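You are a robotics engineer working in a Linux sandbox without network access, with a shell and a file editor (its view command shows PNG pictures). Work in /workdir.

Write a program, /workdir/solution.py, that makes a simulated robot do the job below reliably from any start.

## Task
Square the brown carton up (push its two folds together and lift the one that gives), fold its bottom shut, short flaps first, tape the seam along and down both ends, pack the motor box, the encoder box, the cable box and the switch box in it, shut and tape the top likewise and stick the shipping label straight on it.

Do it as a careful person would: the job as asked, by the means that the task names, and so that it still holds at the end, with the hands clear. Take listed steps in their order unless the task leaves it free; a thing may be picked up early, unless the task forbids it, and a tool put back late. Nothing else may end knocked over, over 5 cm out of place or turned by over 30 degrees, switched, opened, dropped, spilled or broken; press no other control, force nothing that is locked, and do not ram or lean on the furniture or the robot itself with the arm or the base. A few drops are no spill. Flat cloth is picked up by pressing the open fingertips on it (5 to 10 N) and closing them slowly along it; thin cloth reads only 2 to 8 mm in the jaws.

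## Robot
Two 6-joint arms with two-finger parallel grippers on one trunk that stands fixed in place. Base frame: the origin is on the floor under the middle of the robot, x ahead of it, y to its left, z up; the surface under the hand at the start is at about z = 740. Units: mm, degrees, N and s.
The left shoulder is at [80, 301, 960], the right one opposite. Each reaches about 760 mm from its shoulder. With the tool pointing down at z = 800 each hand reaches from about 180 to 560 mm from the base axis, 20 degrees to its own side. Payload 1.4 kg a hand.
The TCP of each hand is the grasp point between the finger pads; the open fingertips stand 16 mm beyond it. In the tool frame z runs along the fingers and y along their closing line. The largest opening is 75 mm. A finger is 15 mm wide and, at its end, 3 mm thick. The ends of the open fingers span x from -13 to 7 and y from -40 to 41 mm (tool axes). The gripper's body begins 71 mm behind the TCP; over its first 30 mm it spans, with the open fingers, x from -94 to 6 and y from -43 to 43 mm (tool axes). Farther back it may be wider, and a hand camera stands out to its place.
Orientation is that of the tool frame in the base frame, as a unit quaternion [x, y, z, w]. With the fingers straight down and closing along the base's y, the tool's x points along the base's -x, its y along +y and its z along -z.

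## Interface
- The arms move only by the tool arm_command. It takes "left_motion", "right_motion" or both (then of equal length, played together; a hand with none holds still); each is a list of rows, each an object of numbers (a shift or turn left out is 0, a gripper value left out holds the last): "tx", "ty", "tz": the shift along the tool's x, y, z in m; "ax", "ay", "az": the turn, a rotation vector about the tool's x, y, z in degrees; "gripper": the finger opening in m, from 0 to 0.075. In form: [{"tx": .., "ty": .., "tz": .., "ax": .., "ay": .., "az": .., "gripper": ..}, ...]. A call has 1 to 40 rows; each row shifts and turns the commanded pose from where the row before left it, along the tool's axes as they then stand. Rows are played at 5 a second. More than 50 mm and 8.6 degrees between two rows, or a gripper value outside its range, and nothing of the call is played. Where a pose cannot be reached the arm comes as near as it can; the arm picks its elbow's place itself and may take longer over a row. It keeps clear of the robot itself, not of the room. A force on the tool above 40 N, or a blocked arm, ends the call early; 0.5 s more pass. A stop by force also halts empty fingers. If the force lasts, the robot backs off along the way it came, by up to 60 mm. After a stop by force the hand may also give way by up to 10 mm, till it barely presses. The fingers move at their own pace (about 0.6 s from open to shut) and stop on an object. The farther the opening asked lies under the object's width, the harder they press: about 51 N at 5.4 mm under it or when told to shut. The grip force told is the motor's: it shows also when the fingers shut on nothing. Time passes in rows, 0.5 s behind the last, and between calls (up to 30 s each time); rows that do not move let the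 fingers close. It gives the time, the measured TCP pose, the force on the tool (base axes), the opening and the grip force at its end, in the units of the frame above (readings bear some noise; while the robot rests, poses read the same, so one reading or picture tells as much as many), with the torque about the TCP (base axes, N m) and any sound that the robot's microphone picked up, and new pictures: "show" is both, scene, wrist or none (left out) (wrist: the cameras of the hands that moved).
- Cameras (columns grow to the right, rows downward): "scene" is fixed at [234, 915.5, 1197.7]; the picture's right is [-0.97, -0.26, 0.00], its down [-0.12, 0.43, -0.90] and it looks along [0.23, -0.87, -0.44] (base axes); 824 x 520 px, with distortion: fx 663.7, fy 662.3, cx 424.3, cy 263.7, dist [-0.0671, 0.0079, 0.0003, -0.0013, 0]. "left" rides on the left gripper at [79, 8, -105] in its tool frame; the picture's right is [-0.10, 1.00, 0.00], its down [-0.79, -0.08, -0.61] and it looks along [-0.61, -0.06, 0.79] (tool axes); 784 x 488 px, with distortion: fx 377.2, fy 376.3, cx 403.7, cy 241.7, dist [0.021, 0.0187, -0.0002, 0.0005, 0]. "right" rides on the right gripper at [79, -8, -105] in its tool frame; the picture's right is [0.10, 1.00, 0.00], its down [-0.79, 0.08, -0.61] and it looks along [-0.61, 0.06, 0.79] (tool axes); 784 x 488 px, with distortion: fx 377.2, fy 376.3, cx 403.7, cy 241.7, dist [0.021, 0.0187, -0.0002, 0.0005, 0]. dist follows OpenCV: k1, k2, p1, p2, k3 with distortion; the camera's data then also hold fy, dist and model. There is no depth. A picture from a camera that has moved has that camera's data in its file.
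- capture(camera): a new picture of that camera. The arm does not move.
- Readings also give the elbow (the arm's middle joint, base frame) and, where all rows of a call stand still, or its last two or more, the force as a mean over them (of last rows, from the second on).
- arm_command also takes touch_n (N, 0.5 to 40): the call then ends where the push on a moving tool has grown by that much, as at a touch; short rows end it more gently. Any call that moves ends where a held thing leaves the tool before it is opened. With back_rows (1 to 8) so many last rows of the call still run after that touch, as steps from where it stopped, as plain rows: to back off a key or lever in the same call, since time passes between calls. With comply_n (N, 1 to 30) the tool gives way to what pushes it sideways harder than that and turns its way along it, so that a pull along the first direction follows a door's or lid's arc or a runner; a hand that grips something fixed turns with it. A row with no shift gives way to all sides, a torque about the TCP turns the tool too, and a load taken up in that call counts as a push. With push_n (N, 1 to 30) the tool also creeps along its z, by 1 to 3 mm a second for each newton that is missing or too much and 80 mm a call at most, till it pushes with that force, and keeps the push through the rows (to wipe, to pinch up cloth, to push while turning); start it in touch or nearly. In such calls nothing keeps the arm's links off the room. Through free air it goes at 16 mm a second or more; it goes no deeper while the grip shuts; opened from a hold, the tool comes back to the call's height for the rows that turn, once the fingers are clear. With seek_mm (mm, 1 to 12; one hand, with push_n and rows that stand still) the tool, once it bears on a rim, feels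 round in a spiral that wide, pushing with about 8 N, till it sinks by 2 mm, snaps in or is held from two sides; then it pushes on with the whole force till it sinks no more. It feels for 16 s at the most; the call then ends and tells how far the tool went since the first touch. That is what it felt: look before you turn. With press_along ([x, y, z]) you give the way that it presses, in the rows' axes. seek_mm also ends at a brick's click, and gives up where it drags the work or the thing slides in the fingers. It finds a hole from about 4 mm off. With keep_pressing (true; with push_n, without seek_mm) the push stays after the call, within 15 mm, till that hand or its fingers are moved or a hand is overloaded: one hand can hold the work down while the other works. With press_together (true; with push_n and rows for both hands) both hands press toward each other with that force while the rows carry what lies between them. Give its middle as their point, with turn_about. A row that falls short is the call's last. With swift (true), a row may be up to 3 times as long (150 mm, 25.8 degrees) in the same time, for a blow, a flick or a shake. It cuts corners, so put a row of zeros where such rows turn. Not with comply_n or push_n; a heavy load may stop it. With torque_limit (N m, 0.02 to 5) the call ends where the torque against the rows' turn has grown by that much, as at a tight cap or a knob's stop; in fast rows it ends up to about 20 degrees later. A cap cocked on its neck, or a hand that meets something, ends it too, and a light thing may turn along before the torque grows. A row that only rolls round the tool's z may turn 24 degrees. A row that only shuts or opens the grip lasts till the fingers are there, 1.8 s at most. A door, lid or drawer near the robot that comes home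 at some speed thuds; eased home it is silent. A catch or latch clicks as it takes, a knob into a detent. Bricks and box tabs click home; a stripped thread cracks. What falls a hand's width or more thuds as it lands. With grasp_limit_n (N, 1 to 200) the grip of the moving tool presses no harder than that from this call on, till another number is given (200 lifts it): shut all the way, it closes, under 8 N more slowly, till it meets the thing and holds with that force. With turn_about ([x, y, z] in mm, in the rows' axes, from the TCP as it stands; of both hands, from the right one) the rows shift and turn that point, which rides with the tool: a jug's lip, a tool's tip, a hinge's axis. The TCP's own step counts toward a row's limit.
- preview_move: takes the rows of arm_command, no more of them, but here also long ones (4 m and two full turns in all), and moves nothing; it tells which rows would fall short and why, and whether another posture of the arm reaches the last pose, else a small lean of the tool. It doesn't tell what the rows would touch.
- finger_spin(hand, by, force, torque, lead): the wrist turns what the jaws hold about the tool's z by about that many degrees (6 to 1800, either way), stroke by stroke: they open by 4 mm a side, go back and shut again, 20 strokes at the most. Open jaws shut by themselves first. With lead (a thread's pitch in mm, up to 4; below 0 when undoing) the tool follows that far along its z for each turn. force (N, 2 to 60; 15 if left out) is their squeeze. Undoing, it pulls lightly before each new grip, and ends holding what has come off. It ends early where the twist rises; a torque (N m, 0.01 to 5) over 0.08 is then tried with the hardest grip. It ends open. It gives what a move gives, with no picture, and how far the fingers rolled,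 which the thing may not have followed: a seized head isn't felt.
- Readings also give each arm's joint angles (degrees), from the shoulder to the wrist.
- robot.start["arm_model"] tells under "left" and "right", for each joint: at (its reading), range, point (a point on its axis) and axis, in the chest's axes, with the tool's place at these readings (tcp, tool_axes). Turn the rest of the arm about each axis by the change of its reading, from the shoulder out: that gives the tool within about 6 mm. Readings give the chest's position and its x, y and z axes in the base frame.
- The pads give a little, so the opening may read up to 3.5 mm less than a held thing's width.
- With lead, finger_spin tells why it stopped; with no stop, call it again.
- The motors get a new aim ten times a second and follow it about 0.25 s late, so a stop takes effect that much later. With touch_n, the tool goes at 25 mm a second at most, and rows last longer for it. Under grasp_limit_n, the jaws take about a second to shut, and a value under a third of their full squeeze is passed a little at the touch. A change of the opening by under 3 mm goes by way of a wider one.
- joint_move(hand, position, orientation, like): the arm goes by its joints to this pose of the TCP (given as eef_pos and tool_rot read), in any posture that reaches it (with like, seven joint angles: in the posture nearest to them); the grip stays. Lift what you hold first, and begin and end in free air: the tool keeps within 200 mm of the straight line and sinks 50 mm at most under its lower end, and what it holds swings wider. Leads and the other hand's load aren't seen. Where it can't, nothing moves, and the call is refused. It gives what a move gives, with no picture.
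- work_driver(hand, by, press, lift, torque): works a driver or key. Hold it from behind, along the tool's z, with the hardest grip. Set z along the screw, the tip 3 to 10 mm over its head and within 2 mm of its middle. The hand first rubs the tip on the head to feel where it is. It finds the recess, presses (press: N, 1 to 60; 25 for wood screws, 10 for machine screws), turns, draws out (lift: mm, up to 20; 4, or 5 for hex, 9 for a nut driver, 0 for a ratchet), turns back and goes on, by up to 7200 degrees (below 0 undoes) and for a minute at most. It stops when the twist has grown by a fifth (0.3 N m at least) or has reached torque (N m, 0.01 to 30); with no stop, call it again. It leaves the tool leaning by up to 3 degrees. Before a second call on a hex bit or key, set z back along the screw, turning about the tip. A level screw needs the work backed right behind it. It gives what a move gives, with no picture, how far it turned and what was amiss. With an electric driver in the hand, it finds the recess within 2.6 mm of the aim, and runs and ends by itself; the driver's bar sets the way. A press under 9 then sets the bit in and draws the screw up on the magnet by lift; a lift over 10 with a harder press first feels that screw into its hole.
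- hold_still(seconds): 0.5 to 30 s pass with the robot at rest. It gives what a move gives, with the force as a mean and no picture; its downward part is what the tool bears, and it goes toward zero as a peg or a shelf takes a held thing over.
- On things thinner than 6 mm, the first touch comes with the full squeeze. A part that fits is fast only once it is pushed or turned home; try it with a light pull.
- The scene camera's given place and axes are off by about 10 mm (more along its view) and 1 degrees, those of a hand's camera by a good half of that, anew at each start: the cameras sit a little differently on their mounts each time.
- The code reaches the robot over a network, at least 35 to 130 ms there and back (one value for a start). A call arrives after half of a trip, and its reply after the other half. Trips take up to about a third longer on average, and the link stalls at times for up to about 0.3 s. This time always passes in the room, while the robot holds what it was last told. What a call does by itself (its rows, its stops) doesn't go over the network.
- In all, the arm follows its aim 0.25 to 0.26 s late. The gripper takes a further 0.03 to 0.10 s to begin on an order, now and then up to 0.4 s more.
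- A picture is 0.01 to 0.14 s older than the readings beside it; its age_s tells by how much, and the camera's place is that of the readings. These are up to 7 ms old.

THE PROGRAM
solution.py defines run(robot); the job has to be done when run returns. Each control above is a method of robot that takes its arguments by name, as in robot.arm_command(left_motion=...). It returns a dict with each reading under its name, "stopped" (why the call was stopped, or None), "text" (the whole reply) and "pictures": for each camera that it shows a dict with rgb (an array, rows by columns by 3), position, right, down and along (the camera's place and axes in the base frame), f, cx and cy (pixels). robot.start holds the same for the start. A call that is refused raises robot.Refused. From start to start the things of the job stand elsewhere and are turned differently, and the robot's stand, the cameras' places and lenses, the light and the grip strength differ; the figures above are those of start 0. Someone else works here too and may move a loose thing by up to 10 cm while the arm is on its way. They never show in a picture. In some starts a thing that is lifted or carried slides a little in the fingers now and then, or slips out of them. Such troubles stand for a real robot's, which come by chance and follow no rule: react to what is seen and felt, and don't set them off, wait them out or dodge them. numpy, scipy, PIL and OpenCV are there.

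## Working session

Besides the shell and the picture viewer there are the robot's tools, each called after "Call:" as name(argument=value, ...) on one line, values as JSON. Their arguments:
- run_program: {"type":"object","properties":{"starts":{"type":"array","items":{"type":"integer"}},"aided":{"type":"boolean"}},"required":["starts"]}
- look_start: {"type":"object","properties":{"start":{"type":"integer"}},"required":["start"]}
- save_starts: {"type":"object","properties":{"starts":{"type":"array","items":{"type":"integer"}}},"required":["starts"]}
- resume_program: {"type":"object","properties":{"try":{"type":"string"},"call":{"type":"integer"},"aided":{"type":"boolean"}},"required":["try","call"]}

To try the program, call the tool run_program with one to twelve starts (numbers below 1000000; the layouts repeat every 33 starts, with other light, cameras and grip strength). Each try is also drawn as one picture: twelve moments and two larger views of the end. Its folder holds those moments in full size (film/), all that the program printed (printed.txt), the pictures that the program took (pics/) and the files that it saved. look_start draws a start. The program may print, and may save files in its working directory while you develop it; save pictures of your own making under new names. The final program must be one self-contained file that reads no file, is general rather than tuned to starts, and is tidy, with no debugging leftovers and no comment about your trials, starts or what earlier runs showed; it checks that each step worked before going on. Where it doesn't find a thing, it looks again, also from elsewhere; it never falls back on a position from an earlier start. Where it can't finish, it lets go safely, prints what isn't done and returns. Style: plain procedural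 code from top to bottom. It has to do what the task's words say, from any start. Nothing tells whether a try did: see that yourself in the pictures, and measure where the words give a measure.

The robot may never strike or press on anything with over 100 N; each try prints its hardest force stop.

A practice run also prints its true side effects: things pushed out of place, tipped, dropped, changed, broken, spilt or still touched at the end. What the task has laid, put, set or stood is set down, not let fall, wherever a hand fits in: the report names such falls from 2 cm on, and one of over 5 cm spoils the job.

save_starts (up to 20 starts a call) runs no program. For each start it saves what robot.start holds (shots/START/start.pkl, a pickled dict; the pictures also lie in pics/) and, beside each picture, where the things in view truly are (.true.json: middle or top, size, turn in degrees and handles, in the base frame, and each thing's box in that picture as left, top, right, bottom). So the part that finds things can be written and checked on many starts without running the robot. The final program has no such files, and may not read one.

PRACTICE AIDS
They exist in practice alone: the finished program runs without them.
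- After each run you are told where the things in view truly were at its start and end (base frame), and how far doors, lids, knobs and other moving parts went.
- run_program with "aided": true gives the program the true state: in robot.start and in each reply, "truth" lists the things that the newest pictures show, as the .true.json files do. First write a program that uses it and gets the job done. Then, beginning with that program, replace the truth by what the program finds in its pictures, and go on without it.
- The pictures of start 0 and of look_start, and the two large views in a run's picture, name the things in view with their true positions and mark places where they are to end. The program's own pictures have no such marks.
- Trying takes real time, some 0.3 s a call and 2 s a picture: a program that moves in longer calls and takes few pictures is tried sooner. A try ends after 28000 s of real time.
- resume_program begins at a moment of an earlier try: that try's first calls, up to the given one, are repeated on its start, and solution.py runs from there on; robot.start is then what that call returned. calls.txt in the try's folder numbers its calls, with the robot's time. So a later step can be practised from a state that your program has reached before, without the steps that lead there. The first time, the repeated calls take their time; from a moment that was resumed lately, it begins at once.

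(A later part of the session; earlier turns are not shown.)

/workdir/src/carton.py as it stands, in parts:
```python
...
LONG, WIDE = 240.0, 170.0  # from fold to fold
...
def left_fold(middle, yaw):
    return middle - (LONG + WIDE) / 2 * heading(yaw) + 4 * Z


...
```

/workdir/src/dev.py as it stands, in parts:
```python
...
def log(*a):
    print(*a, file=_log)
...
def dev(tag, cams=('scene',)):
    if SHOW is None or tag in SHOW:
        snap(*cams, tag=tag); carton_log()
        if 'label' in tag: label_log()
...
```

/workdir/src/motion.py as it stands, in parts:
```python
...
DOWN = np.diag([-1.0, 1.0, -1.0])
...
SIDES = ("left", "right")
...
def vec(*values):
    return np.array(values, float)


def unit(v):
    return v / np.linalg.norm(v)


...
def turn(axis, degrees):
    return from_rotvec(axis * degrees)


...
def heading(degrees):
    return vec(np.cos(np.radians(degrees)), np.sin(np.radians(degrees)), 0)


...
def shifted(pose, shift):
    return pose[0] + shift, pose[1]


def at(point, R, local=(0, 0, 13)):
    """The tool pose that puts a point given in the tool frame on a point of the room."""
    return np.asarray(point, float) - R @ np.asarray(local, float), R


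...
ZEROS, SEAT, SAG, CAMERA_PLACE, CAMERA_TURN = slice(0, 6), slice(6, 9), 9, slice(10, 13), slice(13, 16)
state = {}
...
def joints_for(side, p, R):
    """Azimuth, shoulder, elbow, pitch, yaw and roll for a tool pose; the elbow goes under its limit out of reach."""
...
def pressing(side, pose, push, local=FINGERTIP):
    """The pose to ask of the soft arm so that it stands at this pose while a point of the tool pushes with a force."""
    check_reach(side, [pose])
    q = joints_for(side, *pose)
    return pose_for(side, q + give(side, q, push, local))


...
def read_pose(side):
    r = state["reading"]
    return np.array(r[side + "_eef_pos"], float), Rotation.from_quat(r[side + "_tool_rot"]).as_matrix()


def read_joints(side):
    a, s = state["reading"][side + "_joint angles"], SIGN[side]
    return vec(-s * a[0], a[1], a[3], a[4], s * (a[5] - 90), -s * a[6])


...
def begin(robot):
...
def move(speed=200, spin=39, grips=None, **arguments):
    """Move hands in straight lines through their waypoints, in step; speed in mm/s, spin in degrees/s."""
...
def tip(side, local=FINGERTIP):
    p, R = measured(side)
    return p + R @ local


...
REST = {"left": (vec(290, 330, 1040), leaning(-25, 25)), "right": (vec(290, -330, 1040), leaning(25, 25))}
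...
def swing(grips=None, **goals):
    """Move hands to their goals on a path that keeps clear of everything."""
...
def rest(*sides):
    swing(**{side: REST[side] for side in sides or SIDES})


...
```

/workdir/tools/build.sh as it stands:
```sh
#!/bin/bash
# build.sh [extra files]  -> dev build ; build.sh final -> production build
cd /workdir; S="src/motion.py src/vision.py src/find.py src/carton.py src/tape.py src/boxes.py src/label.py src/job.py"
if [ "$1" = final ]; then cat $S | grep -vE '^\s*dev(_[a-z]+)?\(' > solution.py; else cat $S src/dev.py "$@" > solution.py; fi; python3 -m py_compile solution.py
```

View /workdir/runs/086_start4/film.png

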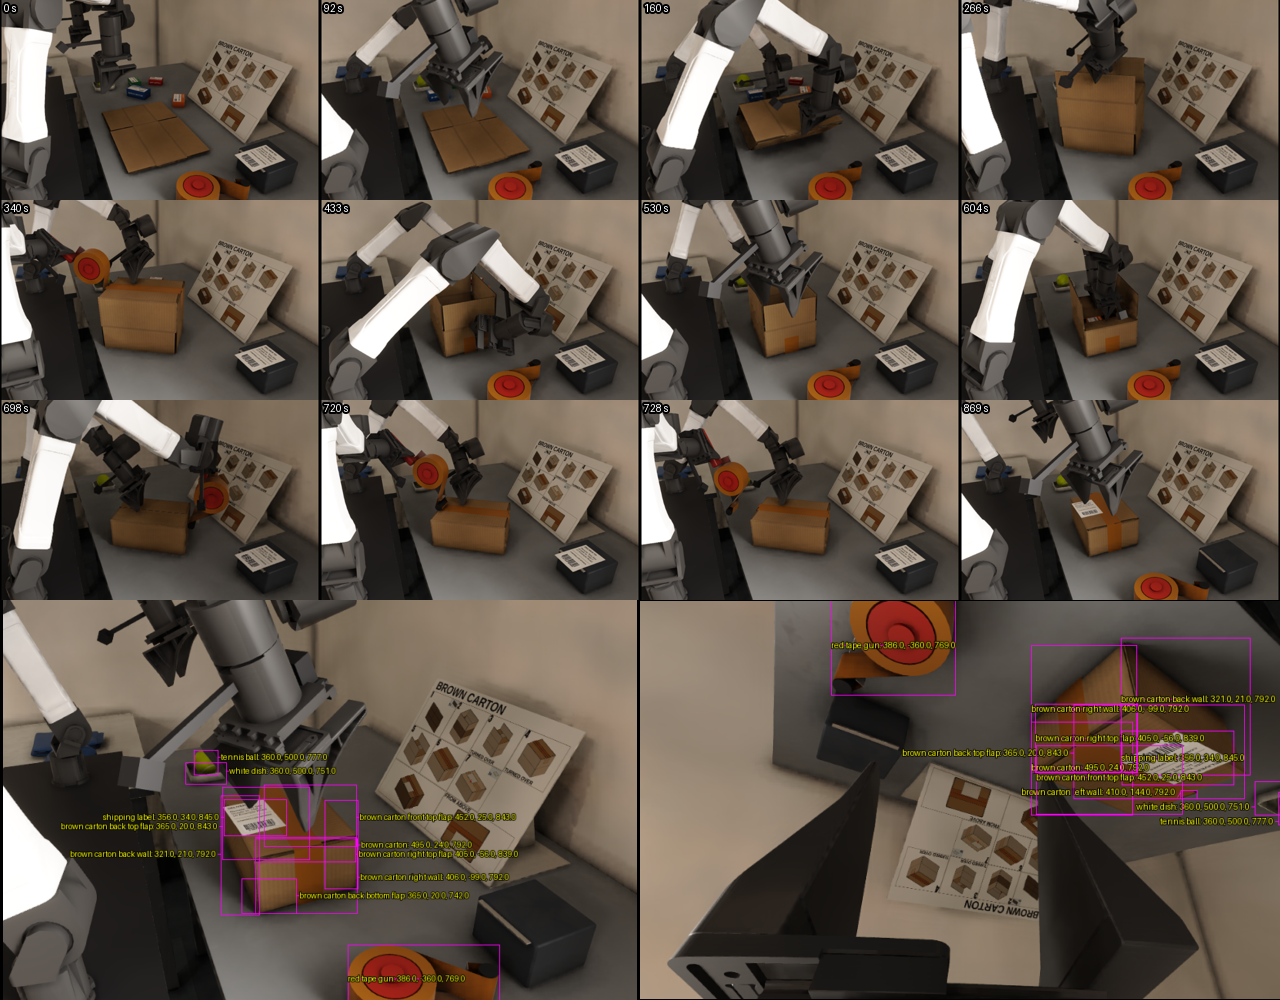

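```bash
cd /workdir; grep -E '^STEP|NOTE|CARTON|TROUBLE|GUN|BOX|PLAN|LOW' runs/086_start4/log.txt | cut -c1-150 | sed 's/\.0\b//g; s/  */ /g'
```

```text
STEP 0 finding the things | call 0 t=0 rt=0 cpu=1
 BOX motor box [491.4 331.2] 128 true ([492, 329, 760], -51, 0)
 BOX encoder box [510.7 463. ] -90 true ([512, 459, 757], -89, 0)
 BOX cable box [633.3 183.1] 61 true ([634, 184, 754], -118, 0)
 BOX switch box [621.5 441.6] -37 true ([625, 440, 755], 146, 0)
STEP 1 making room | call 37 t=43.9 rt=94 cpu=16
 GUN [ 299.2 -390.7] 10.4 true ([305, -389, 769], 10, 0)
 NOTE still there [-1.5 -4.9 -0.2] 0.94 0.83
 NOTE gun width 21.8
 GUN [ 349. -456.7] 53.5 true ([351, -459, 769], 53, 0)
 BOX motor box [492. 333.3] 128 true ([492, 329, 760], -51, 0)
 BOX motor box [400. 350.] 0 true ([399, 345, 760], 0, 0)
 BOX cable box [623.2 188.9] 61 true ([634, 184, 754], -118, 0)
 BOX cable box [603.6 294.1] 61 true ([614, 293, 754], -109, 0)
 BOX cable box [609.3 295.3] 71 true ([614, 293, 754], -109, 0)
STEP 2 squaring the carton | call 72 t=95.1 rt=164 cpu=19
 CARTON flat [428.5 19. ] -90.3 
 NOTE still there [-1.1 1.9 0.9] 0.81 0.99
 NOTE apart 412.8 419
 NOTE apart 410.39 388
 TROUBLE the hands did not get hold of the carton ['square_up:1783', 'raise_walls:1122', 'require_held:1066', 'require:27']
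 CARTON flat [405.6 25.7] -88.3 
 NOTE still there [ 1.8 -0.9 0.4] 0.82 0.99
 NOTE apart 278.6 419
 TROUBLE the hands did not get hold of the carton ['square_up:1782', 'crack_open:1106', 'require_held:1066', 'require:27']
 CARTON flat [406.4 25.2] -88.9 
 NOTE still there [0.9 0.9 0.8] 0.77 0.99
 NOTE apart 413.23 419
 NOTE apart 389.77 388
 NOTE apart 286.44 297
 CARTON a tube [394.6 8. ] -89.4 err u 2.1 v -1.4 yaw 0.6
STEP 3 turning its bottom up | call 142 t=190.9 rt=311 cpu=25
 NOTE apart 252.51 248
 CARTON open at the bottom [395.3 20.9] -90.5 err u -1.3 v 1.3 yaw 0.5
STEP 4 folding the short bottom flaps | call 153 t=220.7 rt=349 cpu=27
 LOW MARGIN left -0.4 [ 396.2 211.8 1041. ] [ -7.8 15.9 73.3 86.6 -29.7 81.6]
 CARTON half shut at the bottom [395.9 21.2] -90.6 err u 0.2 v 2 yaw 0.4
STEP 5 shutting and taping the bottom | call 163 t=237.3 rt=372 cpu=28
 GUN [ 349.1 -457.9] 53.7 true ([351, -459, 769], 53, 0)
 NOTE apart 255.99 252
 CARTON half shut at the bottom [405.7 -13.8] -34.3 err u 1.2 v 1 yaw -1.3
 NOTE held flaps -2.89 -2.34
 CARTON shut at the bottom [408. -9.] -33.5 err u 0.7 v -0.8 yaw -1.5
 NOTE still there [ 3.3 -5.8 -0.5] 0.81 0.8
 NOTE gun width 22
 CARTON shut at the bottom [408.5 -10.4] -33.5 err u 1.6 v 0.6 yaw -1.5
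STEP 6 sliding the carton back | call 225 t=368.3 rt=607 cpu=34
 NOTE apart 261.69 252
 CARTON shut at the bottom [405.5 21.9] -89 err u 0.4 v 1.5 yaw -0
STEP 7 turning it on its side | call 233 t=387.7 rt=636 cpu=36
 NOTE apart 252.16 248
 CARTON lying on its side [388.2 18.1] -90.7 err u 2.7 v -0.7 yaw 0.3
STEP 8 turning it upright | call 244 t=415.4 rt=677 cpu=37
 NOTE apart 253.12 248
 CARTON open at the top [399.3 20.9] -92.2 err u 0.9 v 0.3 yaw -0.2
STEP 9 packing the motor box | call 255 t=444.7 rt=716 cpu=39
 BOX motor box [392. 348.] -1 true ([399, 345, 760], 0, 0)
STEP 10 packing the encoder box | call 271 t=468.6 rt=744 cpu=40
 CARTON open at the top [394.7 23.2] -92.3 err u -1 v 1.7 yaw 0.7
 BOX encoder box [511.2 456. ] -89 true ([512, 459, 757], -89, 0)
STEP 11 packing the cable box | call 288 t=503.1 rt=793 cpu=41
 CARTON open at the top [401.5 22.3] -91.9 err u -1.6 v 1.4 yaw 0.1
 LOW MARGIN left -3.5 [607.4 289.6 837.3] [-10. 79.1 13.1 84.9 13.8 99.4]
 BOX cable box [614.5 298. ] 71 true ([614, 293, 754], -109, 0)
 LOW MARGIN left -4.5 [614.5 298. 808. ] [-9. 82.4 12. 81.5 13.8 99.9]
 LOW MARGIN left -3.2 [614.5 298. 793. ] [-9. 84. 13.4 79.8 13.8 99.9]
 LOW MARGIN left -5.1 [614.5 298. 813. ] [-9. 81.8 11.5 82. 13.8 99.9]
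 LOW MARGIN left -1.6 [611.7 304.7 822.1] [-8.2 80.1 14.9 81.2 13.2 95.2]
 BOX cable box [400. 350.] 0 true ([407, 345, 754], 0, 0)
 BOX cable box [401.2 348.3] 0 true ([407, 345, 754], 0, 0)
STEP 12 packing the switch box | call 316 t=543 rt=861 cpu=43
 CARTON open at the top [400.4 23.2] -91.7 err u -2.5 v 1.3 yaw 0.3
 BOX switch box [617.8 447.8] -34 true ([625, 440, 755], 146, 0)
 TROUBLE a move was stopped: stopped in row 6 (left hand): the held thing left the tool; the commanded pose is now the measured one ['pack:1834', 'm
 BOX switch box [467.4 378. ] 170 true ([469, 378, 755], 171, 0)
 CARTON open at the top [399.9 19.6] -91.9 err u 1.2 v 1 yaw 0.1
 BOX switch box [460.4 381.8] 171 true ([469, 378, 755], 171, 0)
STEP 13 folding the short top flaps | call 356 t=595.8 rt=943 cpu=46
 CARTON open at the top [406.8 22.4] -93.3 err u -1.7 v 1.6 yaw 0.7
 CARTON half shut at the top [405.6 20.3] -93.2 err u 0.5 v 0.6 yaw 0.8
STEP 14 shutting and taping the top | call 367 t=614.8 rt=977 cpu=48
 GUN [ 348.2 -451. ] 53.6 true ([351, -451, 769], 53, 0)
 NOTE apart 253.75 252
 CARTON half shut at the top [436.5 -19.9] -35.6 err u 3.8 v -0.7 yaw -0.6
 LOW MARGIN left -3.2 [506.2 -25.5 971.7] [-36.3 62.4 13.3 74.9 0.3 -0.6]
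 NOTE held flaps -4.69 -4.51
 CARTON shut at the top [434.4 -18.6] -35.4 err u 1.4 v -0.9 yaw -0.4
 NOTE still there [ 4.2 -5.4 -0.4] 0.81 0.78
 NOTE gun width 21.8
 CARTON shut at the top [435.5 -19.1] -35.7 err u 2.4 v -0.7 yaw -0.7
STEP 15 putting the tape gun back | call 432 t=755.4 rt=1261 cpu=54
 GUN [ 349.1 -443.8] 52.9 true ([352, -444, 769], 52, 0)
 NOTE still there [ -0.2 -12.1 -0.6] 0.95 0.72
 NOTE gun width 21.8
 GUN [ 292. -393.] 9.5 true ([296, -392, 769], 9, 0)
STEP 16 sticking the label on | call 445 t=772.3 rt=1281 cpu=55
 LOW MARGIN right -2.5 [ 561.1 -119.5 821.5] [ 7.3 83.8 14.2 71.5 53.1 -24.6]
 NOTE apart 252.57 252
 CARTON shut at the top [408.2 25.8] -90.6 err u -2.7 v 0.2 yaw 0.4
 CARTON shut at the top [408.2 25.2] -90.7 err u -3.1 v 0.1 yaw 0.3
STEP 17 clearing the hands | call 474 t=866.1 rt=1407 cpu=60
```

```bash
cd /workdir; for s in 4 0; do awk '/^STEP 2/,/^STEP 3/' runs/086_start$s/log.txt | grep -E 'crack_open|raise_walls|TRUE c|NOTE|CARTON|TROUBLE|LOW' | cut -c1-230 | sed 's/\.0\b//g; s/  */ /g; s/ w[0-9.]*//g; s/babo.*lewa/lewa/' | head -34; echo; done
```

```text
 CARTON flat [428.5 19. ] -90.3 
#77 t=103.1 crack_open L[425.7 238.7 862.2] e[-3.9 -0.7 2.8] F[-5.2 -0.2 -0.2] R[ 428.2 -203.8 864.3] e[ 0.9 -1.7 2.2] F[-4.7 -1.5 -1. ] 
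 NOTE still there [-1.1 1.9 0.9] 0.81 0.99
#80 t=105 crack_open L[431. 239.7 766.4] e[1.8 0.3 2.9] F[-2.1 -1. 0.4] R[ 433.6 -203.3 768.1] e[ 6.4 -1.2 2. ] F[-4.6 -0.6 1.5] 
#81 t=106.1 crack_open L[430.8 239. 752.2] e[ 1.7 -0.5 5.7] F[ 0. -0.1 3.5] R[ 431.9 -203.6 752.2] e[ 4.7 -1.5 3.1] F[-0.7 0.6 0.2] 
#82 t=107.7 crack_open L[428.8 226.5 753.2] e[-0.3 24.5 -2. ] F[ 0. 6.6 -0.9] R[ 432. -190.9 752.3] e[ 1. -28.8 -4.9] F[-4. -8. 1.4] 
 NOTE apart 412.8 419
#83 t=109.9 crack_open L[428.9 221.9 754.4] e[ 6. 92.6 -28. ] F[ 3.4 21. -1.7] R[ 431.6 -185.4 769.2] e[ 1.1 -103.7 -28.3] F[ 0.2 -19.5 -0.6] 
#84 t=113 raise_walls L[421.2 213.3 753.1] e[ 4.9 36.5 -12.2] F[ 1.9 6.3 -2. ] R[ 417.5 -191.2 857.9] e[ 1.3 -35.7 -7.1] F[ 5.4 -4.5 0.1] 
 TRUE c[421, 89, 765] yaw-92 tilt11 bato=0 frto=0 lebo=0 leto=0 lewa=12 ribo=-0 rito=-0
 NOTE apart 410.39 388
 TROUBLE the hands did not get hold of the carton ['square_up:1783', 'raise_walls:1122', 'require_held:1066', 'require:27']
 TRUE c[421, 89, 765] yaw-92 tilt11 bato=0 frto=0 lebo=0 leto=0 lewa=12 ribo=-0 rito=-0
 CARTON flat [405.6 25.7] -88.3 
#97 t=128.6 crack_open L[393.4 225.6 868.1] e[ -5.6 -20.4 8.5] F[-1.1 -0.5 0.4] R[ 412.1 -162.1 871.5] e[ 0.1 33.2 9.4] F[-2. -1.3 -0.3] 
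 NOTE still there [ 1.8 -0.9 0.4] 0.82 0.99
#100 t=130.4 crack_open L[394. 212.3 774.2] e[ -4.6 -33.7 10.4] F[0.4 0.1 1.4] R[ 415.4 -150.7 776.2] e[ 3.4 44.6 10.1] F[-0.5 -0.6 1.7] 
#101 t=131.6 crack_open L[393.9 210.2 760.9] e[ -4.7 -35.9 14.1] F[-0.4 1.2 3.2] R[ 416.6 -149.5 764.7] e[ 4.5 45.8 15.6] F[-0.2 -0.3 3.7] 
#102 t=133.4 crack_open L[393. 175.3 768.5] e[ -7.8 -35. 12.9] F[-4.5 -0.1 0.4] R[ 416.4 -112.2 771.2] e[ 1.8 43.7 14.2] F[-1.7 -1. 1.3] 
 NOTE apart 278.6 419
 TROUBLE the hands did not get hold of the carton ['square_up:1782', 'crack_open:1106', 'require_held:1066', 'require:27']
 TRUE c[406, 111, 742] yaw-89 tilt0 bato=-0 frbo=1 lebo=-1 leto=-0 lewa=2 ribo=-0 rito=1
 CARTON flat [406.4 25.2] -88.9 
#115 t=150.2 crack_open L[400.4 244.5 861.6] e[-1.7 -1.1 2. ] F[-1.2 -1.1 0.3] R[ 408.7 -194.2 863.3] e[-1.8 1.7 1.2] F[-3.6 0.1 -0.6] 
 NOTE still there [0.9 0.9 0.8] 0.77 0.99
#118 t=152.1 crack_open L[403.8 243.4 766.9] e[ 2.1 -2.1 3.1] F[-1.5 0.1 1.3] R[ 413. -193. 768.3] e[2.6 2.9 2.2] F[0.5 0.5 0. ] 
#119 t=153.3 crack_open L[403.6 243.4 752.6] e[ 1.9 -2.1 5.8] F[0.1 0.4 4. ] R[ 412. -192.8 751.3] e[1.5 3.1 2.2] F[ 0.7 0.7 -0.1] 
#120 t=154.8 crack_open L[404.6 234.3 753.5] e[ 1.3 24.7 -2. ] F[-0.2 7.2 1. ] R[ 410.9 -183.5 752. ] e[ -2.7 -27. -5.1] F[ 1. -6.9 -0.6] 
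 NOTE apart 413.23 419
#121 t=157 crack_open L[405.3 230.1 754.4] e[ 4.6 89.4 -28.3] F[-0.4 22.3 -0.2] R[ 409.4 -177.8 768.2] e[ -3.3 -99.8 -29.4] F[ -0.1 -22.6 1. ] 
#122 t=160.1 raise_walls L[404.2 207.8 754.1] e[ 3. 26.5 -11.2] F[-1.2 3.3 -1.8] R[ 407. -176.2 858.9] e[ -1.8 -24. -6.1] F[ 3.4 -3.9 1.3] 
 TRUE c[404, 80, 742] yaw-89 tilt0 lewa=42 ribo=-0 rito=1
 NOTE apart 389.77 388
#124 t=162.6 raise_walls L[403. 151.4 757.6] e[ 2.4 12.2 -8.6] F[ 0. 1.1 -1.8] R[ 401.9 -105.1 907.3] e[ 1.1 -9. -1.7] F[-3.4 -3.7 -0.7] 

 CARTON flat [438.3 64.9] -116.8 err u 1.4 v -1.7 yaw 0.2
 TRUE c[479, 141, 742] yaw-117 tilt0 lewa=2 ribo=-0
#57 t=79 crack_open L[533.8 262.5 862.1] e[-1. 0. 3.9] F[-7. 0.6 -1.8] R[ 338.3 -132.3 864.8] e[-0.2 0.2 2.7] F[0.9 1.1 0.7] 
 NOTE still there [-0. -0.5 0.2] 0.82 0.99
#60 t=80.8 crack_open L[537.8 265.8 766.8] e[1.2 4.3 4.4] F[ 2.8 -0.1 -0.5] R[ 339. -131.8 769. ] e[0.5 0.6 2.8] F[ 0.8 -0.3 2.2] 
#61 t=82 crack_open L[537.3 264.1 752.3] e[0.8 2.6 7. ] F[ 2.7 -0.6 0.3] R[ 337.8 -132.4 754.5] e[-0.7 0. 5.4] F[0.8 0.9 2.7] 
#62 t=83.8 crack_open L[530.1 251.1 751.9] e[18.7 28.3 1.3] F[8.6 4.2 0. ] R[ 346.3 -121. 756.6] e[-27.1 -28.4 -8.6] F[-4.1 -5.6 1.4] 
 NOTE apart 410.36 419
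#63 t=87 crack_open L[534.9 257.6 750.7] e[ 79.3 109.3 -22.9] F[2. 1.9 1.6] R[ 336.2 -130.1 774.2] e[-100.9 -117.1 -71.5] F[-0.4 -1. 1. ] stops so far: 1 ; stopped in row 11 (right hand): the armas blocked (hand
 TROUBLE a moveas stopped: stopped in row 11 (right hand): the armas blocked (hand on something outside); the commanded pose is now the measured one ['square_up:1782', 'crack_open:1107', 'move:272', 'play:1983']
 TRUE c[479, 141, 742] yaw-117 tilt0 lewa=2 ribo=-0
 CARTON flat [436.6 63.5] -116.2 err u -0.7 v -2.8 yaw -0.2
 TRUE c[476, 138, 742] yaw-116 tilt0 lewa=2 ribo=-0
#74 t=103.7 crack_open L[527.6 256.3 860.3] e[-3.4 -5.8 2. ] F[4.4 0. 0.8] R[ 348.5 -125.6 864.3] e[9.7 9.2 2.2] F[0.5 0.5 1.4] stops so far: 1
 NOTE still there [-0.4 -2.5 0.5] 0.88 0.99
#77 t=105.5 crack_open L[525. 249.2 763.5] e[ -7.8 -11.9 1.1] F[-9.1 -0.1 1.1] R[ 353.4 -121.3 769.7] e[14.5 13.5 3.6] F[ 0.3 -0.1 1.8] stops so far: 1
#78 t=106.7 crack_open L[527.2 248.3 760. ] e[ -5.4 -12.9 14.6] F[-2.9 0.6 5.4] R[ 353. -120.5 763.8] e[14.1 14.3 14.7] F[-1.7 -3.4 9.8] stops so far: 1
#79 t=108.5 crack_open L[508.1 211. 758.8] e[ -1.2 -11.1 7.8] F[6.1 0.2 1.6] R[386.6 -83.8 772. ] e[13.4 11.4 7. ] F[-0.9 -0.6 0.7] stops so far: 1
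 NOTE apart 310.19 419
 TROUBLE the hands did not get hold of the carton ['square_up:1782', 'crack_open:1106', 'require_held:1066', 'require:27']
 TRUE c[470, 131, 742] yaw-115 tilt0 lewa=2 ribo=0 rito=0
 CARTON flat [432.7 54.3] -114.8 err u 0.3 v -1.4 yaw 0.2
 TRUE c[470, 131, 742] yaw-115 tilt0 lewa=2 ribo=0
#90 t=125.4 crack_open L[520.3 251.8 855.1] e[-2.3 -3.3 -3.3] F[-9.2 0.7 -0.5] R[ 342.7 -142.8 862.6] e[2.6 3.6 0.5] F[-0.1 0.1 -0.2] stops so far: 1
 NOTE still there [-0.8 -0. 0.2] 0.76 0.99
#93 t=127.2 crack_open L[521. 251. 758.4] e[-3.4 -3.3 -4.1] F[-6.1 1. -0.2] R[ 343.3 -142.2 766.4] e[3.2 4.2 0.3] F[-0.3 0.7 1.3] stops so far: 1
#94 t=128.3 crack_open L[521.9 250.8 749.5] e[-2.4 -3.5 4.1] F[-7.2 0.7 3.5] R[ 341.9 -142.2 754. ] e[1.8 4.2 4.9] F[-1.7 -0.8 4.8] stops so far: 1
#95 t=130.1 crack_open L[518.8 243.3 750.3] e[17.5 27.8 -1. ] F[0.3 6.2 1.7] R[ 347.2 -133.8 755.1] e[-25.8 -26.4 -9. ] F[-0.8 -4.7 0.7] stops so far: 1
 NOTE apart 409.84 419
#96 t=133.4 crack_open L[523.2 249.6 751. ] e[ 73.5 108.5 -23.4] F[1.4 1.1 2.4] R[ 338.7 -142.3 769.4] e[ -94.1 -113.4 -70.2] F[-0.1 -1.6 0.3] stops so far: 2 ; stopped in row 11 (right hand): the armas blocked (han
 TROUBLE a moveas stopped: stopped in row 11 (right hand): the armas blocked (hand on something outside); the commanded pose is now the measured one ['square_up:1782', 'crack_open:1107', 'move:272', 'play:1983']
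 TRUE c[471, 132, 742] yaw-115 tilt0 lewa=2 ribo=0
```

```bash
cd /workdir; cat > exp/q1.py <<'E'
def sq(fold,yaw,angle,push,tl,tr,gap=0,lift=0):
    u, frame = heading(yaw), turn(Z, yaw + 90)
    corner = fold + LONG * u + WIDE * (np.cos(np.radians(angle)) * u + np.sin(np.radians(angle)) * Z); along = unit(corner - fold)
    l=at(fold-(3+gap)*u+(lift-5)*Z, frame@turn(X,-tl)@DOWN); r=at(corner+(6+gap)*u+(lift-9)*Z, frame@turn(X,tr)@DOWN)
    return {'left':pressing('left',l,push*along-Z),'right':pressing('right',r,-push*along)}
def jerr():
    return [np.round(joints_for(s,*shifted(state['sent'][s],state['errors'][s][SEAT]))-read_joints(s),0) for s in SIDES]
def run(robot):
    begin(robot); rest(); R=state['robot']
    p,Q=state['sent']['left']
    r=R.r.preview_move(left_motion=[{'tx':0.01}]); log(r['text'][:300])
    # absolute resync: spoil, then joint_move
    state['reading']=R.joint_move(hand='left',position=list(map(float,p+vec(10,0,15))),orientation=list(map(float,Rotation.from_matrix(Q).as_quat())),like=state['reading']['left_joint angles'])
    log('want',p+vec(10,0,15),'got',read_pose('left')[0]); state['sent']['left']=(p+vec(10,0,15),Q)
    for d in (20,-20,0): move(left=shifted(REST['left'],vec(d,d,d)))
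    m,yaw=state['carton']; fold=left_fold(m,yaw); tl,tr=22,25
    swing(grips={"left": 0, "right": 0}, **sq(fold,yaw,1.4,0,tl,tr,9,110))
    move(**sq(fold,yaw,1.4,0,tl,tr,9,14)); move(speed=30,**sq(fold,yaw,1.4,0,tl,tr,9,-3)); move(speed=50,**sq(fold,yaw,1.4,6,tl,tr))
    move(speed=70,**sq(fold,yaw,9,6,tl,tr)); dev('a')
    for F in (14,17,20,22,24,26,28,30):
        move(speed=70,**sq(fold,yaw,9,F,tl,tr)); log('  F',F,'apart',round(np.linalg.norm(tip('left')-tip('right')),1),*jerr()); dev('a')
E
tools/build.sh exp/q1.py
```

```text
(no output)
```

Call:
resume_program(try="086_start4", call=72, aided=true)

```text
start 4: the program ran to its end; ended at 115 s after 28 calls; force stops 0; side effects: spares carton is still touched; spares carton right is still touched; spares carton left is still touched; picture: runs/087_start4/film.png
truly, at the start (base frame, mm): brown carton middle [430.0, 105.0, 742.0], turned -90.0 degrees; motor box middle [492.0, 329.0, 760.0], turned -51.0 degrees; brown carton inside top [385.0, 105.0, 828.0], turned -90.0 degrees; encoder box middle [512.0, 459.0, 757.0], turned -89.0 degrees; cable box middle [634.0, 184.0, 754.0], turned -118.0 degrees; switch box middle [625.0, 440.0, 755.0], turned 146.0 degrees; shipping label middle [625.0, -335.0, 815.0], turned -90.0 degrees; tennis ball middle [360.0, 500.0, 777.0], turned -90.0 degrees; brown carton back bottom flap middle [336.0, -65.0, 752.0], turned to 0.0 degrees (shut 90.0, open 0.0); brown carton right bottom flap middle [340.0, -100.0, 745.0], turned to -0.0 degrees (shut 90.0, open 0.0); white dish middle [360.0, 500.0, 751.0], turned -90.0 degrees; brown carton back wall middle [430.0, -65.0, 752.0], turned to 178.0 degrees (shut 90.0, open 0.0); brown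 carton front bottom flap middle [336.0, 105.0, 742.0], turned to 0.0 degrees (shut 90.0, open 0.0); brown carton right wall middle [430.0, -100.0, 745.0], turned to 2.0 degrees (shut 90.0, open 0.0); blue shorts middle [26.0, 643.0, 766.0], its own corners (two of the hem, then the upper outer ends) [[76.0, 628.0, 741.0], [-6.0, 598.0, 741.0], [-17.0, 655.0, 761.0], [-9.0, 674.0, 741.0]], the middle of its top edge [-56.0, 623.0, 759.0], 28% lying open; brown carton left bottom flap middle [340.0, 140.0, 749.0], turned to 0.0 degrees (shut 90.0, open 0.0)
truly, at the end (base frame, mm): brown carton middle [430.0, 102.0, 746.0], turned -90.0 degrees; motor box middle [399.0, 345.0, 760.0], turned 0.0 degrees; brown carton inside top [385.0, 106.0, 833.0], turned -90.0 degrees; encoder box middle [512.0, 459.0, 757.0], turned -89.0 degrees; cable box middle [614.0, 293.0, 754.0], turned -109.0 degrees; switch box middle [625.0, 440.0, 755.0], turned 146.0 degrees; shipping label middle [625.0, -335.0, 815.0], turned -90.0 degrees; brown carton left wall middle [430.0, 138.0, 752.0], turned to 2.0 degrees (shut 90.0, open 0.0); brown carton right wall middle [429.0, -103.0, 757.0], turned to 2.0 degrees (shut 90.0, open 0.0); brown carton left top flap middle [520.0, 137.0, 752.0], turned to 0.0 degrees (shut 90.0, open 0.0); brown carton back wall middle [429.0, -67.0, 763.0], turned to 178.0 degrees (shut 90.0, open 0.0); brown carton right top flap middle [519.0, -103.0, 757.0], turned to -0.0 degrees (shut 90.0, open 0.0); brown carton left bottom flap middle [340.0, 138.0, 752.0], turned to 0.0 degrees (shut 90.0, open 0.0); brown carton right bottom flap middle [339.0, -102.0, 757.0], turned to -0.0 degrees (shut 90.0, open 0.0); brown carton front top flap middle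 [524.0, 102.0, 746.0], turned to 0.0 degrees (shut 90.0, open 0.0); brown carton back top flap middle [523.0, -68.0, 763.0], turned to 0.0 degrees (shut 90.0, open 0.0)
truly, parts that move: brown carton back bottom flap turns from 90 (shut) to 0 (open) degrees: 0 at the start, 0 to 0 on the way, 0 at the end; brown carton right bottom flap turns from 90 (shut) to 0 (open) degrees: -0 at the start, -0 to -0 on the way, -0 at the end; brown carton back wall turns from 90 (shut) to 0 (open) degrees: 178 at the start, 178 to 178 on the way, 178 at the end; brown carton front bottom flap turns from 90 (shut) to 0 (open) degrees: 0 at the start, 0 to 0 on the way, 0 at the end; brown carton right wall turns from 90 (shut) to 0 (open) degrees: 2 at the start, 2 to 2 on the way, 2 at the end; brown carton left bottom flap turns from 90 (shut) to 0 (open) degrees: 0 at the start, 0 to 0 on the way, 0 at the end; brown carton left wall turns from 90 (shut) to 0 (open) degrees: 2 at the start, 2 to 2 on the way, 2 at the end; brown carton left top flap turns from 90 (shut) to 0 (open) degrees: 0 at the start, 0 to 0 on the way, 0 at the end
```

```bash
cd /workdir; grep -v '^snap' runs/087_start4/log.txt | cut -c1-250 | sed 's/\.0\b//g; s/  */ /g; s/ w[0-9.][0-9.]*//g; s/babo.*lewa/lewa/'
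```

```text
resumed /workdir/runs/086_start4/states.pkl 72 step 2
#73 t=97 run L[ 290.7 333.2 1041.6] e[0.7 3.2 1.6] F[ 1.3 -1.1 1.7] R[ 290.4 -332.7 1039.2] e[ 0.4 -2.7 -0.8] F[1.3 0.4 0.2] 
every row is in reach
#74 t=97.9 run L[ 300.1 330.3 1053.6] e[10.1 0.3 13.6] F[-1.2 0.2 -3. ] R[ 290.4 -332.7 1039.2] e[ 0.4 -2.7 -0.8] F[ 0. -0.3 1. ] 
want [ 296.2 326.3 1053.8] got [ 296.1 326.7 1052.5]
#75 t=98.7 run L[ 310.1 349.9 1058.4] e[ 0.1 -0.1 -1.6] F[-2.2 -2.4 -2.7] 
#76 t=99.6 run L[ 271.1 311.1 1021. ] e[1.1 1.1 1. ] F[1.6 1.3 2.2] 
#77 t=100.3 run L[ 288.2 329.6 1040.5] e[-1.8 -0.4 0.5] F[-1.8 -1.1 -3.3] 
#78 t=102.4 run L[428.2 246. 859.5] e[0.5 3.8 1.1] F[-0.7 0. 0.5] R[ 429.7 -211.7 862.9] e[ 0.7 -5.4 1.9] F[-2.1 -1. 0. ] 
#79 t=103.5 run L[430.3 243.8 765.2] e[3. 1.7 2.7] F[-0.9 1.4 1.1] R[ 433.3 -209.3 768.9] e[ 4.3 -3.1 4. ] F[-3.8 -1.2 1.6] 
#80 t=104.7 run L[429. 243.1 751.8] e[1.7 0.9 6.2] F[-1.5 0.6 2.4] R[ 433.4 -210.6 752. ] e[ 4.4 -4.4 4.1] F[ 2.4 0.1 -1.2] 
#81 t=106.3 run L[428.9 229. 754.7] e[ 3.4 22.1 -1.6] F[4.4 6.1 0.7] R[ 431. -195.6 753.7] e[ 3.3 -24.1 -5.9] F[ 0.9 -5.9 0.5] 
#82 t=107.2 run L[428.6 229. 754.8] e[ 2.8 22.4 -2.3] F[0.6 6.9 2.3] R[ 429.7 -195.6 771.1] e[ 2.3 -25.6 -10. ] F[ 2.1 -5.7 -2.3] 
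 TRUE c[430, 102, 747] yaw-90 tilt2 bato=0 frto=0 lebo=0 leto=0 lewa=2 ribo=-0
#84 t=108.5 run L[428.4 226.6 755.6] e[ 6.5 53.9 -15.6] F[ 1.2 13.5 1.3] R[ 430.6 -193.8 772.7] e[ 7.2 -56. -20.9] F[ 1. -13.3 0.4] 
 F 14 apart 409.7 [ -4. 0. 0. -1. -11. -3.] [ 4. -1. 0. -2. 11. 4.]
 TRUE c[430, 102, 747] yaw-90 tilt3 bato=0 frbo=0 frto=0 lebo=0 leto=0 lewa=2 ribo=-0
#86 t=109.3 run L[428.2 225.7 755.7] e[ 8.3 65.2 -21.5] F[ 1.7 17.2 0.9] R[ 430.6 -192.5 773.6] e[ 9.3 -66.3 -25.2] F[ 2.9 -17.8 0.2] 
 F 17 apart 407.5 [ -4. 0. 0. -1. -14. -4.] [ 5. -0. 0. -2. 13. 4.]
 TRUE c[430, 102, 747] yaw-90 tilt3 bato=0 frbo=0 frto=0 lebo=0 leto=0 lewa=2 ribo=-0
#88 t=110.2 run L[428.4 224.5 755.9] e[ 10.8 75.8 -27.6] F[-1.7 21.2 0.5] R[ 430.8 -191.5 773.7] e[ 11.9 -76.6 -30.7] F[ 2.9 -20.9 -1.4] 
 F 20 apart 405.2 [ -5. 0. 0. -1. -17. -5.] [ 6. -0. 0. -3. 16. 5.]
 TRUE c[430, 102, 747] yaw-90 tilt3 bato=0 frbo=0 frto=0 lebo=0 leto=0 lewa=2 ribo=-0
#90 t=111.1 run L[428.4 224.3 755.7] e[ 12.4 83.3 -32.3] F[-1.3 21.6 1.3] R[ 430.5 -191.6 773. ] e[ 13.4 -83.9 -35.3] F[ -4.2 -21.5 1.1] 
 F 22 apart 405 [ -6. -0. 0. -1. -19. -5.] [ 6. -1. 0. -3. 18. 5.]
 TRUE c[430, 102, 747] yaw-90 tilt3 bato=0 frbo=0 frto=0 lebo=0 leto=0 lewa=2 ribo=-0
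#92 t=112 run L[428.7 224. 756.4] e[ 14.5 90.5 -36.2] F[ 3. 22.9 -1.3] R[ 430.1 -191.1 772.5] e[ 14.9 -90.6 -39.8] F[ 2.2 -22.6 -0.1] 
 F 24 apart 404.1 [ -6. 0. 0. -1. -21. -6.] [ 7. -0. -0. -3. 19. 6.]
 TRUE c[430, 102, 747] yaw-90 tilt2 bato=0 frto=0 lebo=0 leto=0 lewa=2 ribo=-0
#94 t=112.8 run L[428.6 223.1 756.6] e[ 16.2 96.9 -40.8] F[ 0.5 25. -1. ] R[ 429.9 -190.4 772.5] e[ 16.8 -96.9 -44. ] F[ -0.6 -26.1 0.2] 
 F 26 apart 402.5 [ -7. -0. 0. -1. -22. -6.] [ 7. -0. -0. -3. 21. 6.]
 TRUE c[430, 102, 747] yaw-90 tilt2 bato=0 frbo=0 frto=0 lebo=0 leto=0 lewa=2 ribo=-0
#96 t=113.7 run L[428.6 222.9 756.6] e[ 18.1 103.9 -45.6] F[-0.4 26.3 0.5] R[ 429.9 -190.2 772.6] e[ 18.9 -103.5 -48.1] F[ 0.6 -27.4 0.5] 
 F 28 apart 402 [ -7. -0. 0. -1. -24. -7.] [ 8. -0. -0. -3. 23. 7.]
 TRUE c[430, 102, 747] yaw-90 tilt2 bato=0 frbo=0 frto=0 lebo=0 leto=0 lewa=2 ribo=-0
#98 t=114.5 run L[428.4 221.9 756.8] e[ 20. 109.9 -50.5] F[-0.1 28.3 0.4] R[ 429.2 -189.3 772.3] e[ 20.5 -109.3 -52.7] F[ 2.9 -28.9 -0.1] 
 F 30 apart 400.1 [ -8. -0. -0. -1. -26. -7.] [ 8. -0. -1. -3. 24. 7.]
 TRUE c[430, 102, 746] yaw-90 tilt2 bato=0 frto=0 lebo=0 leto=0 lewa=2 ribo=-0
```

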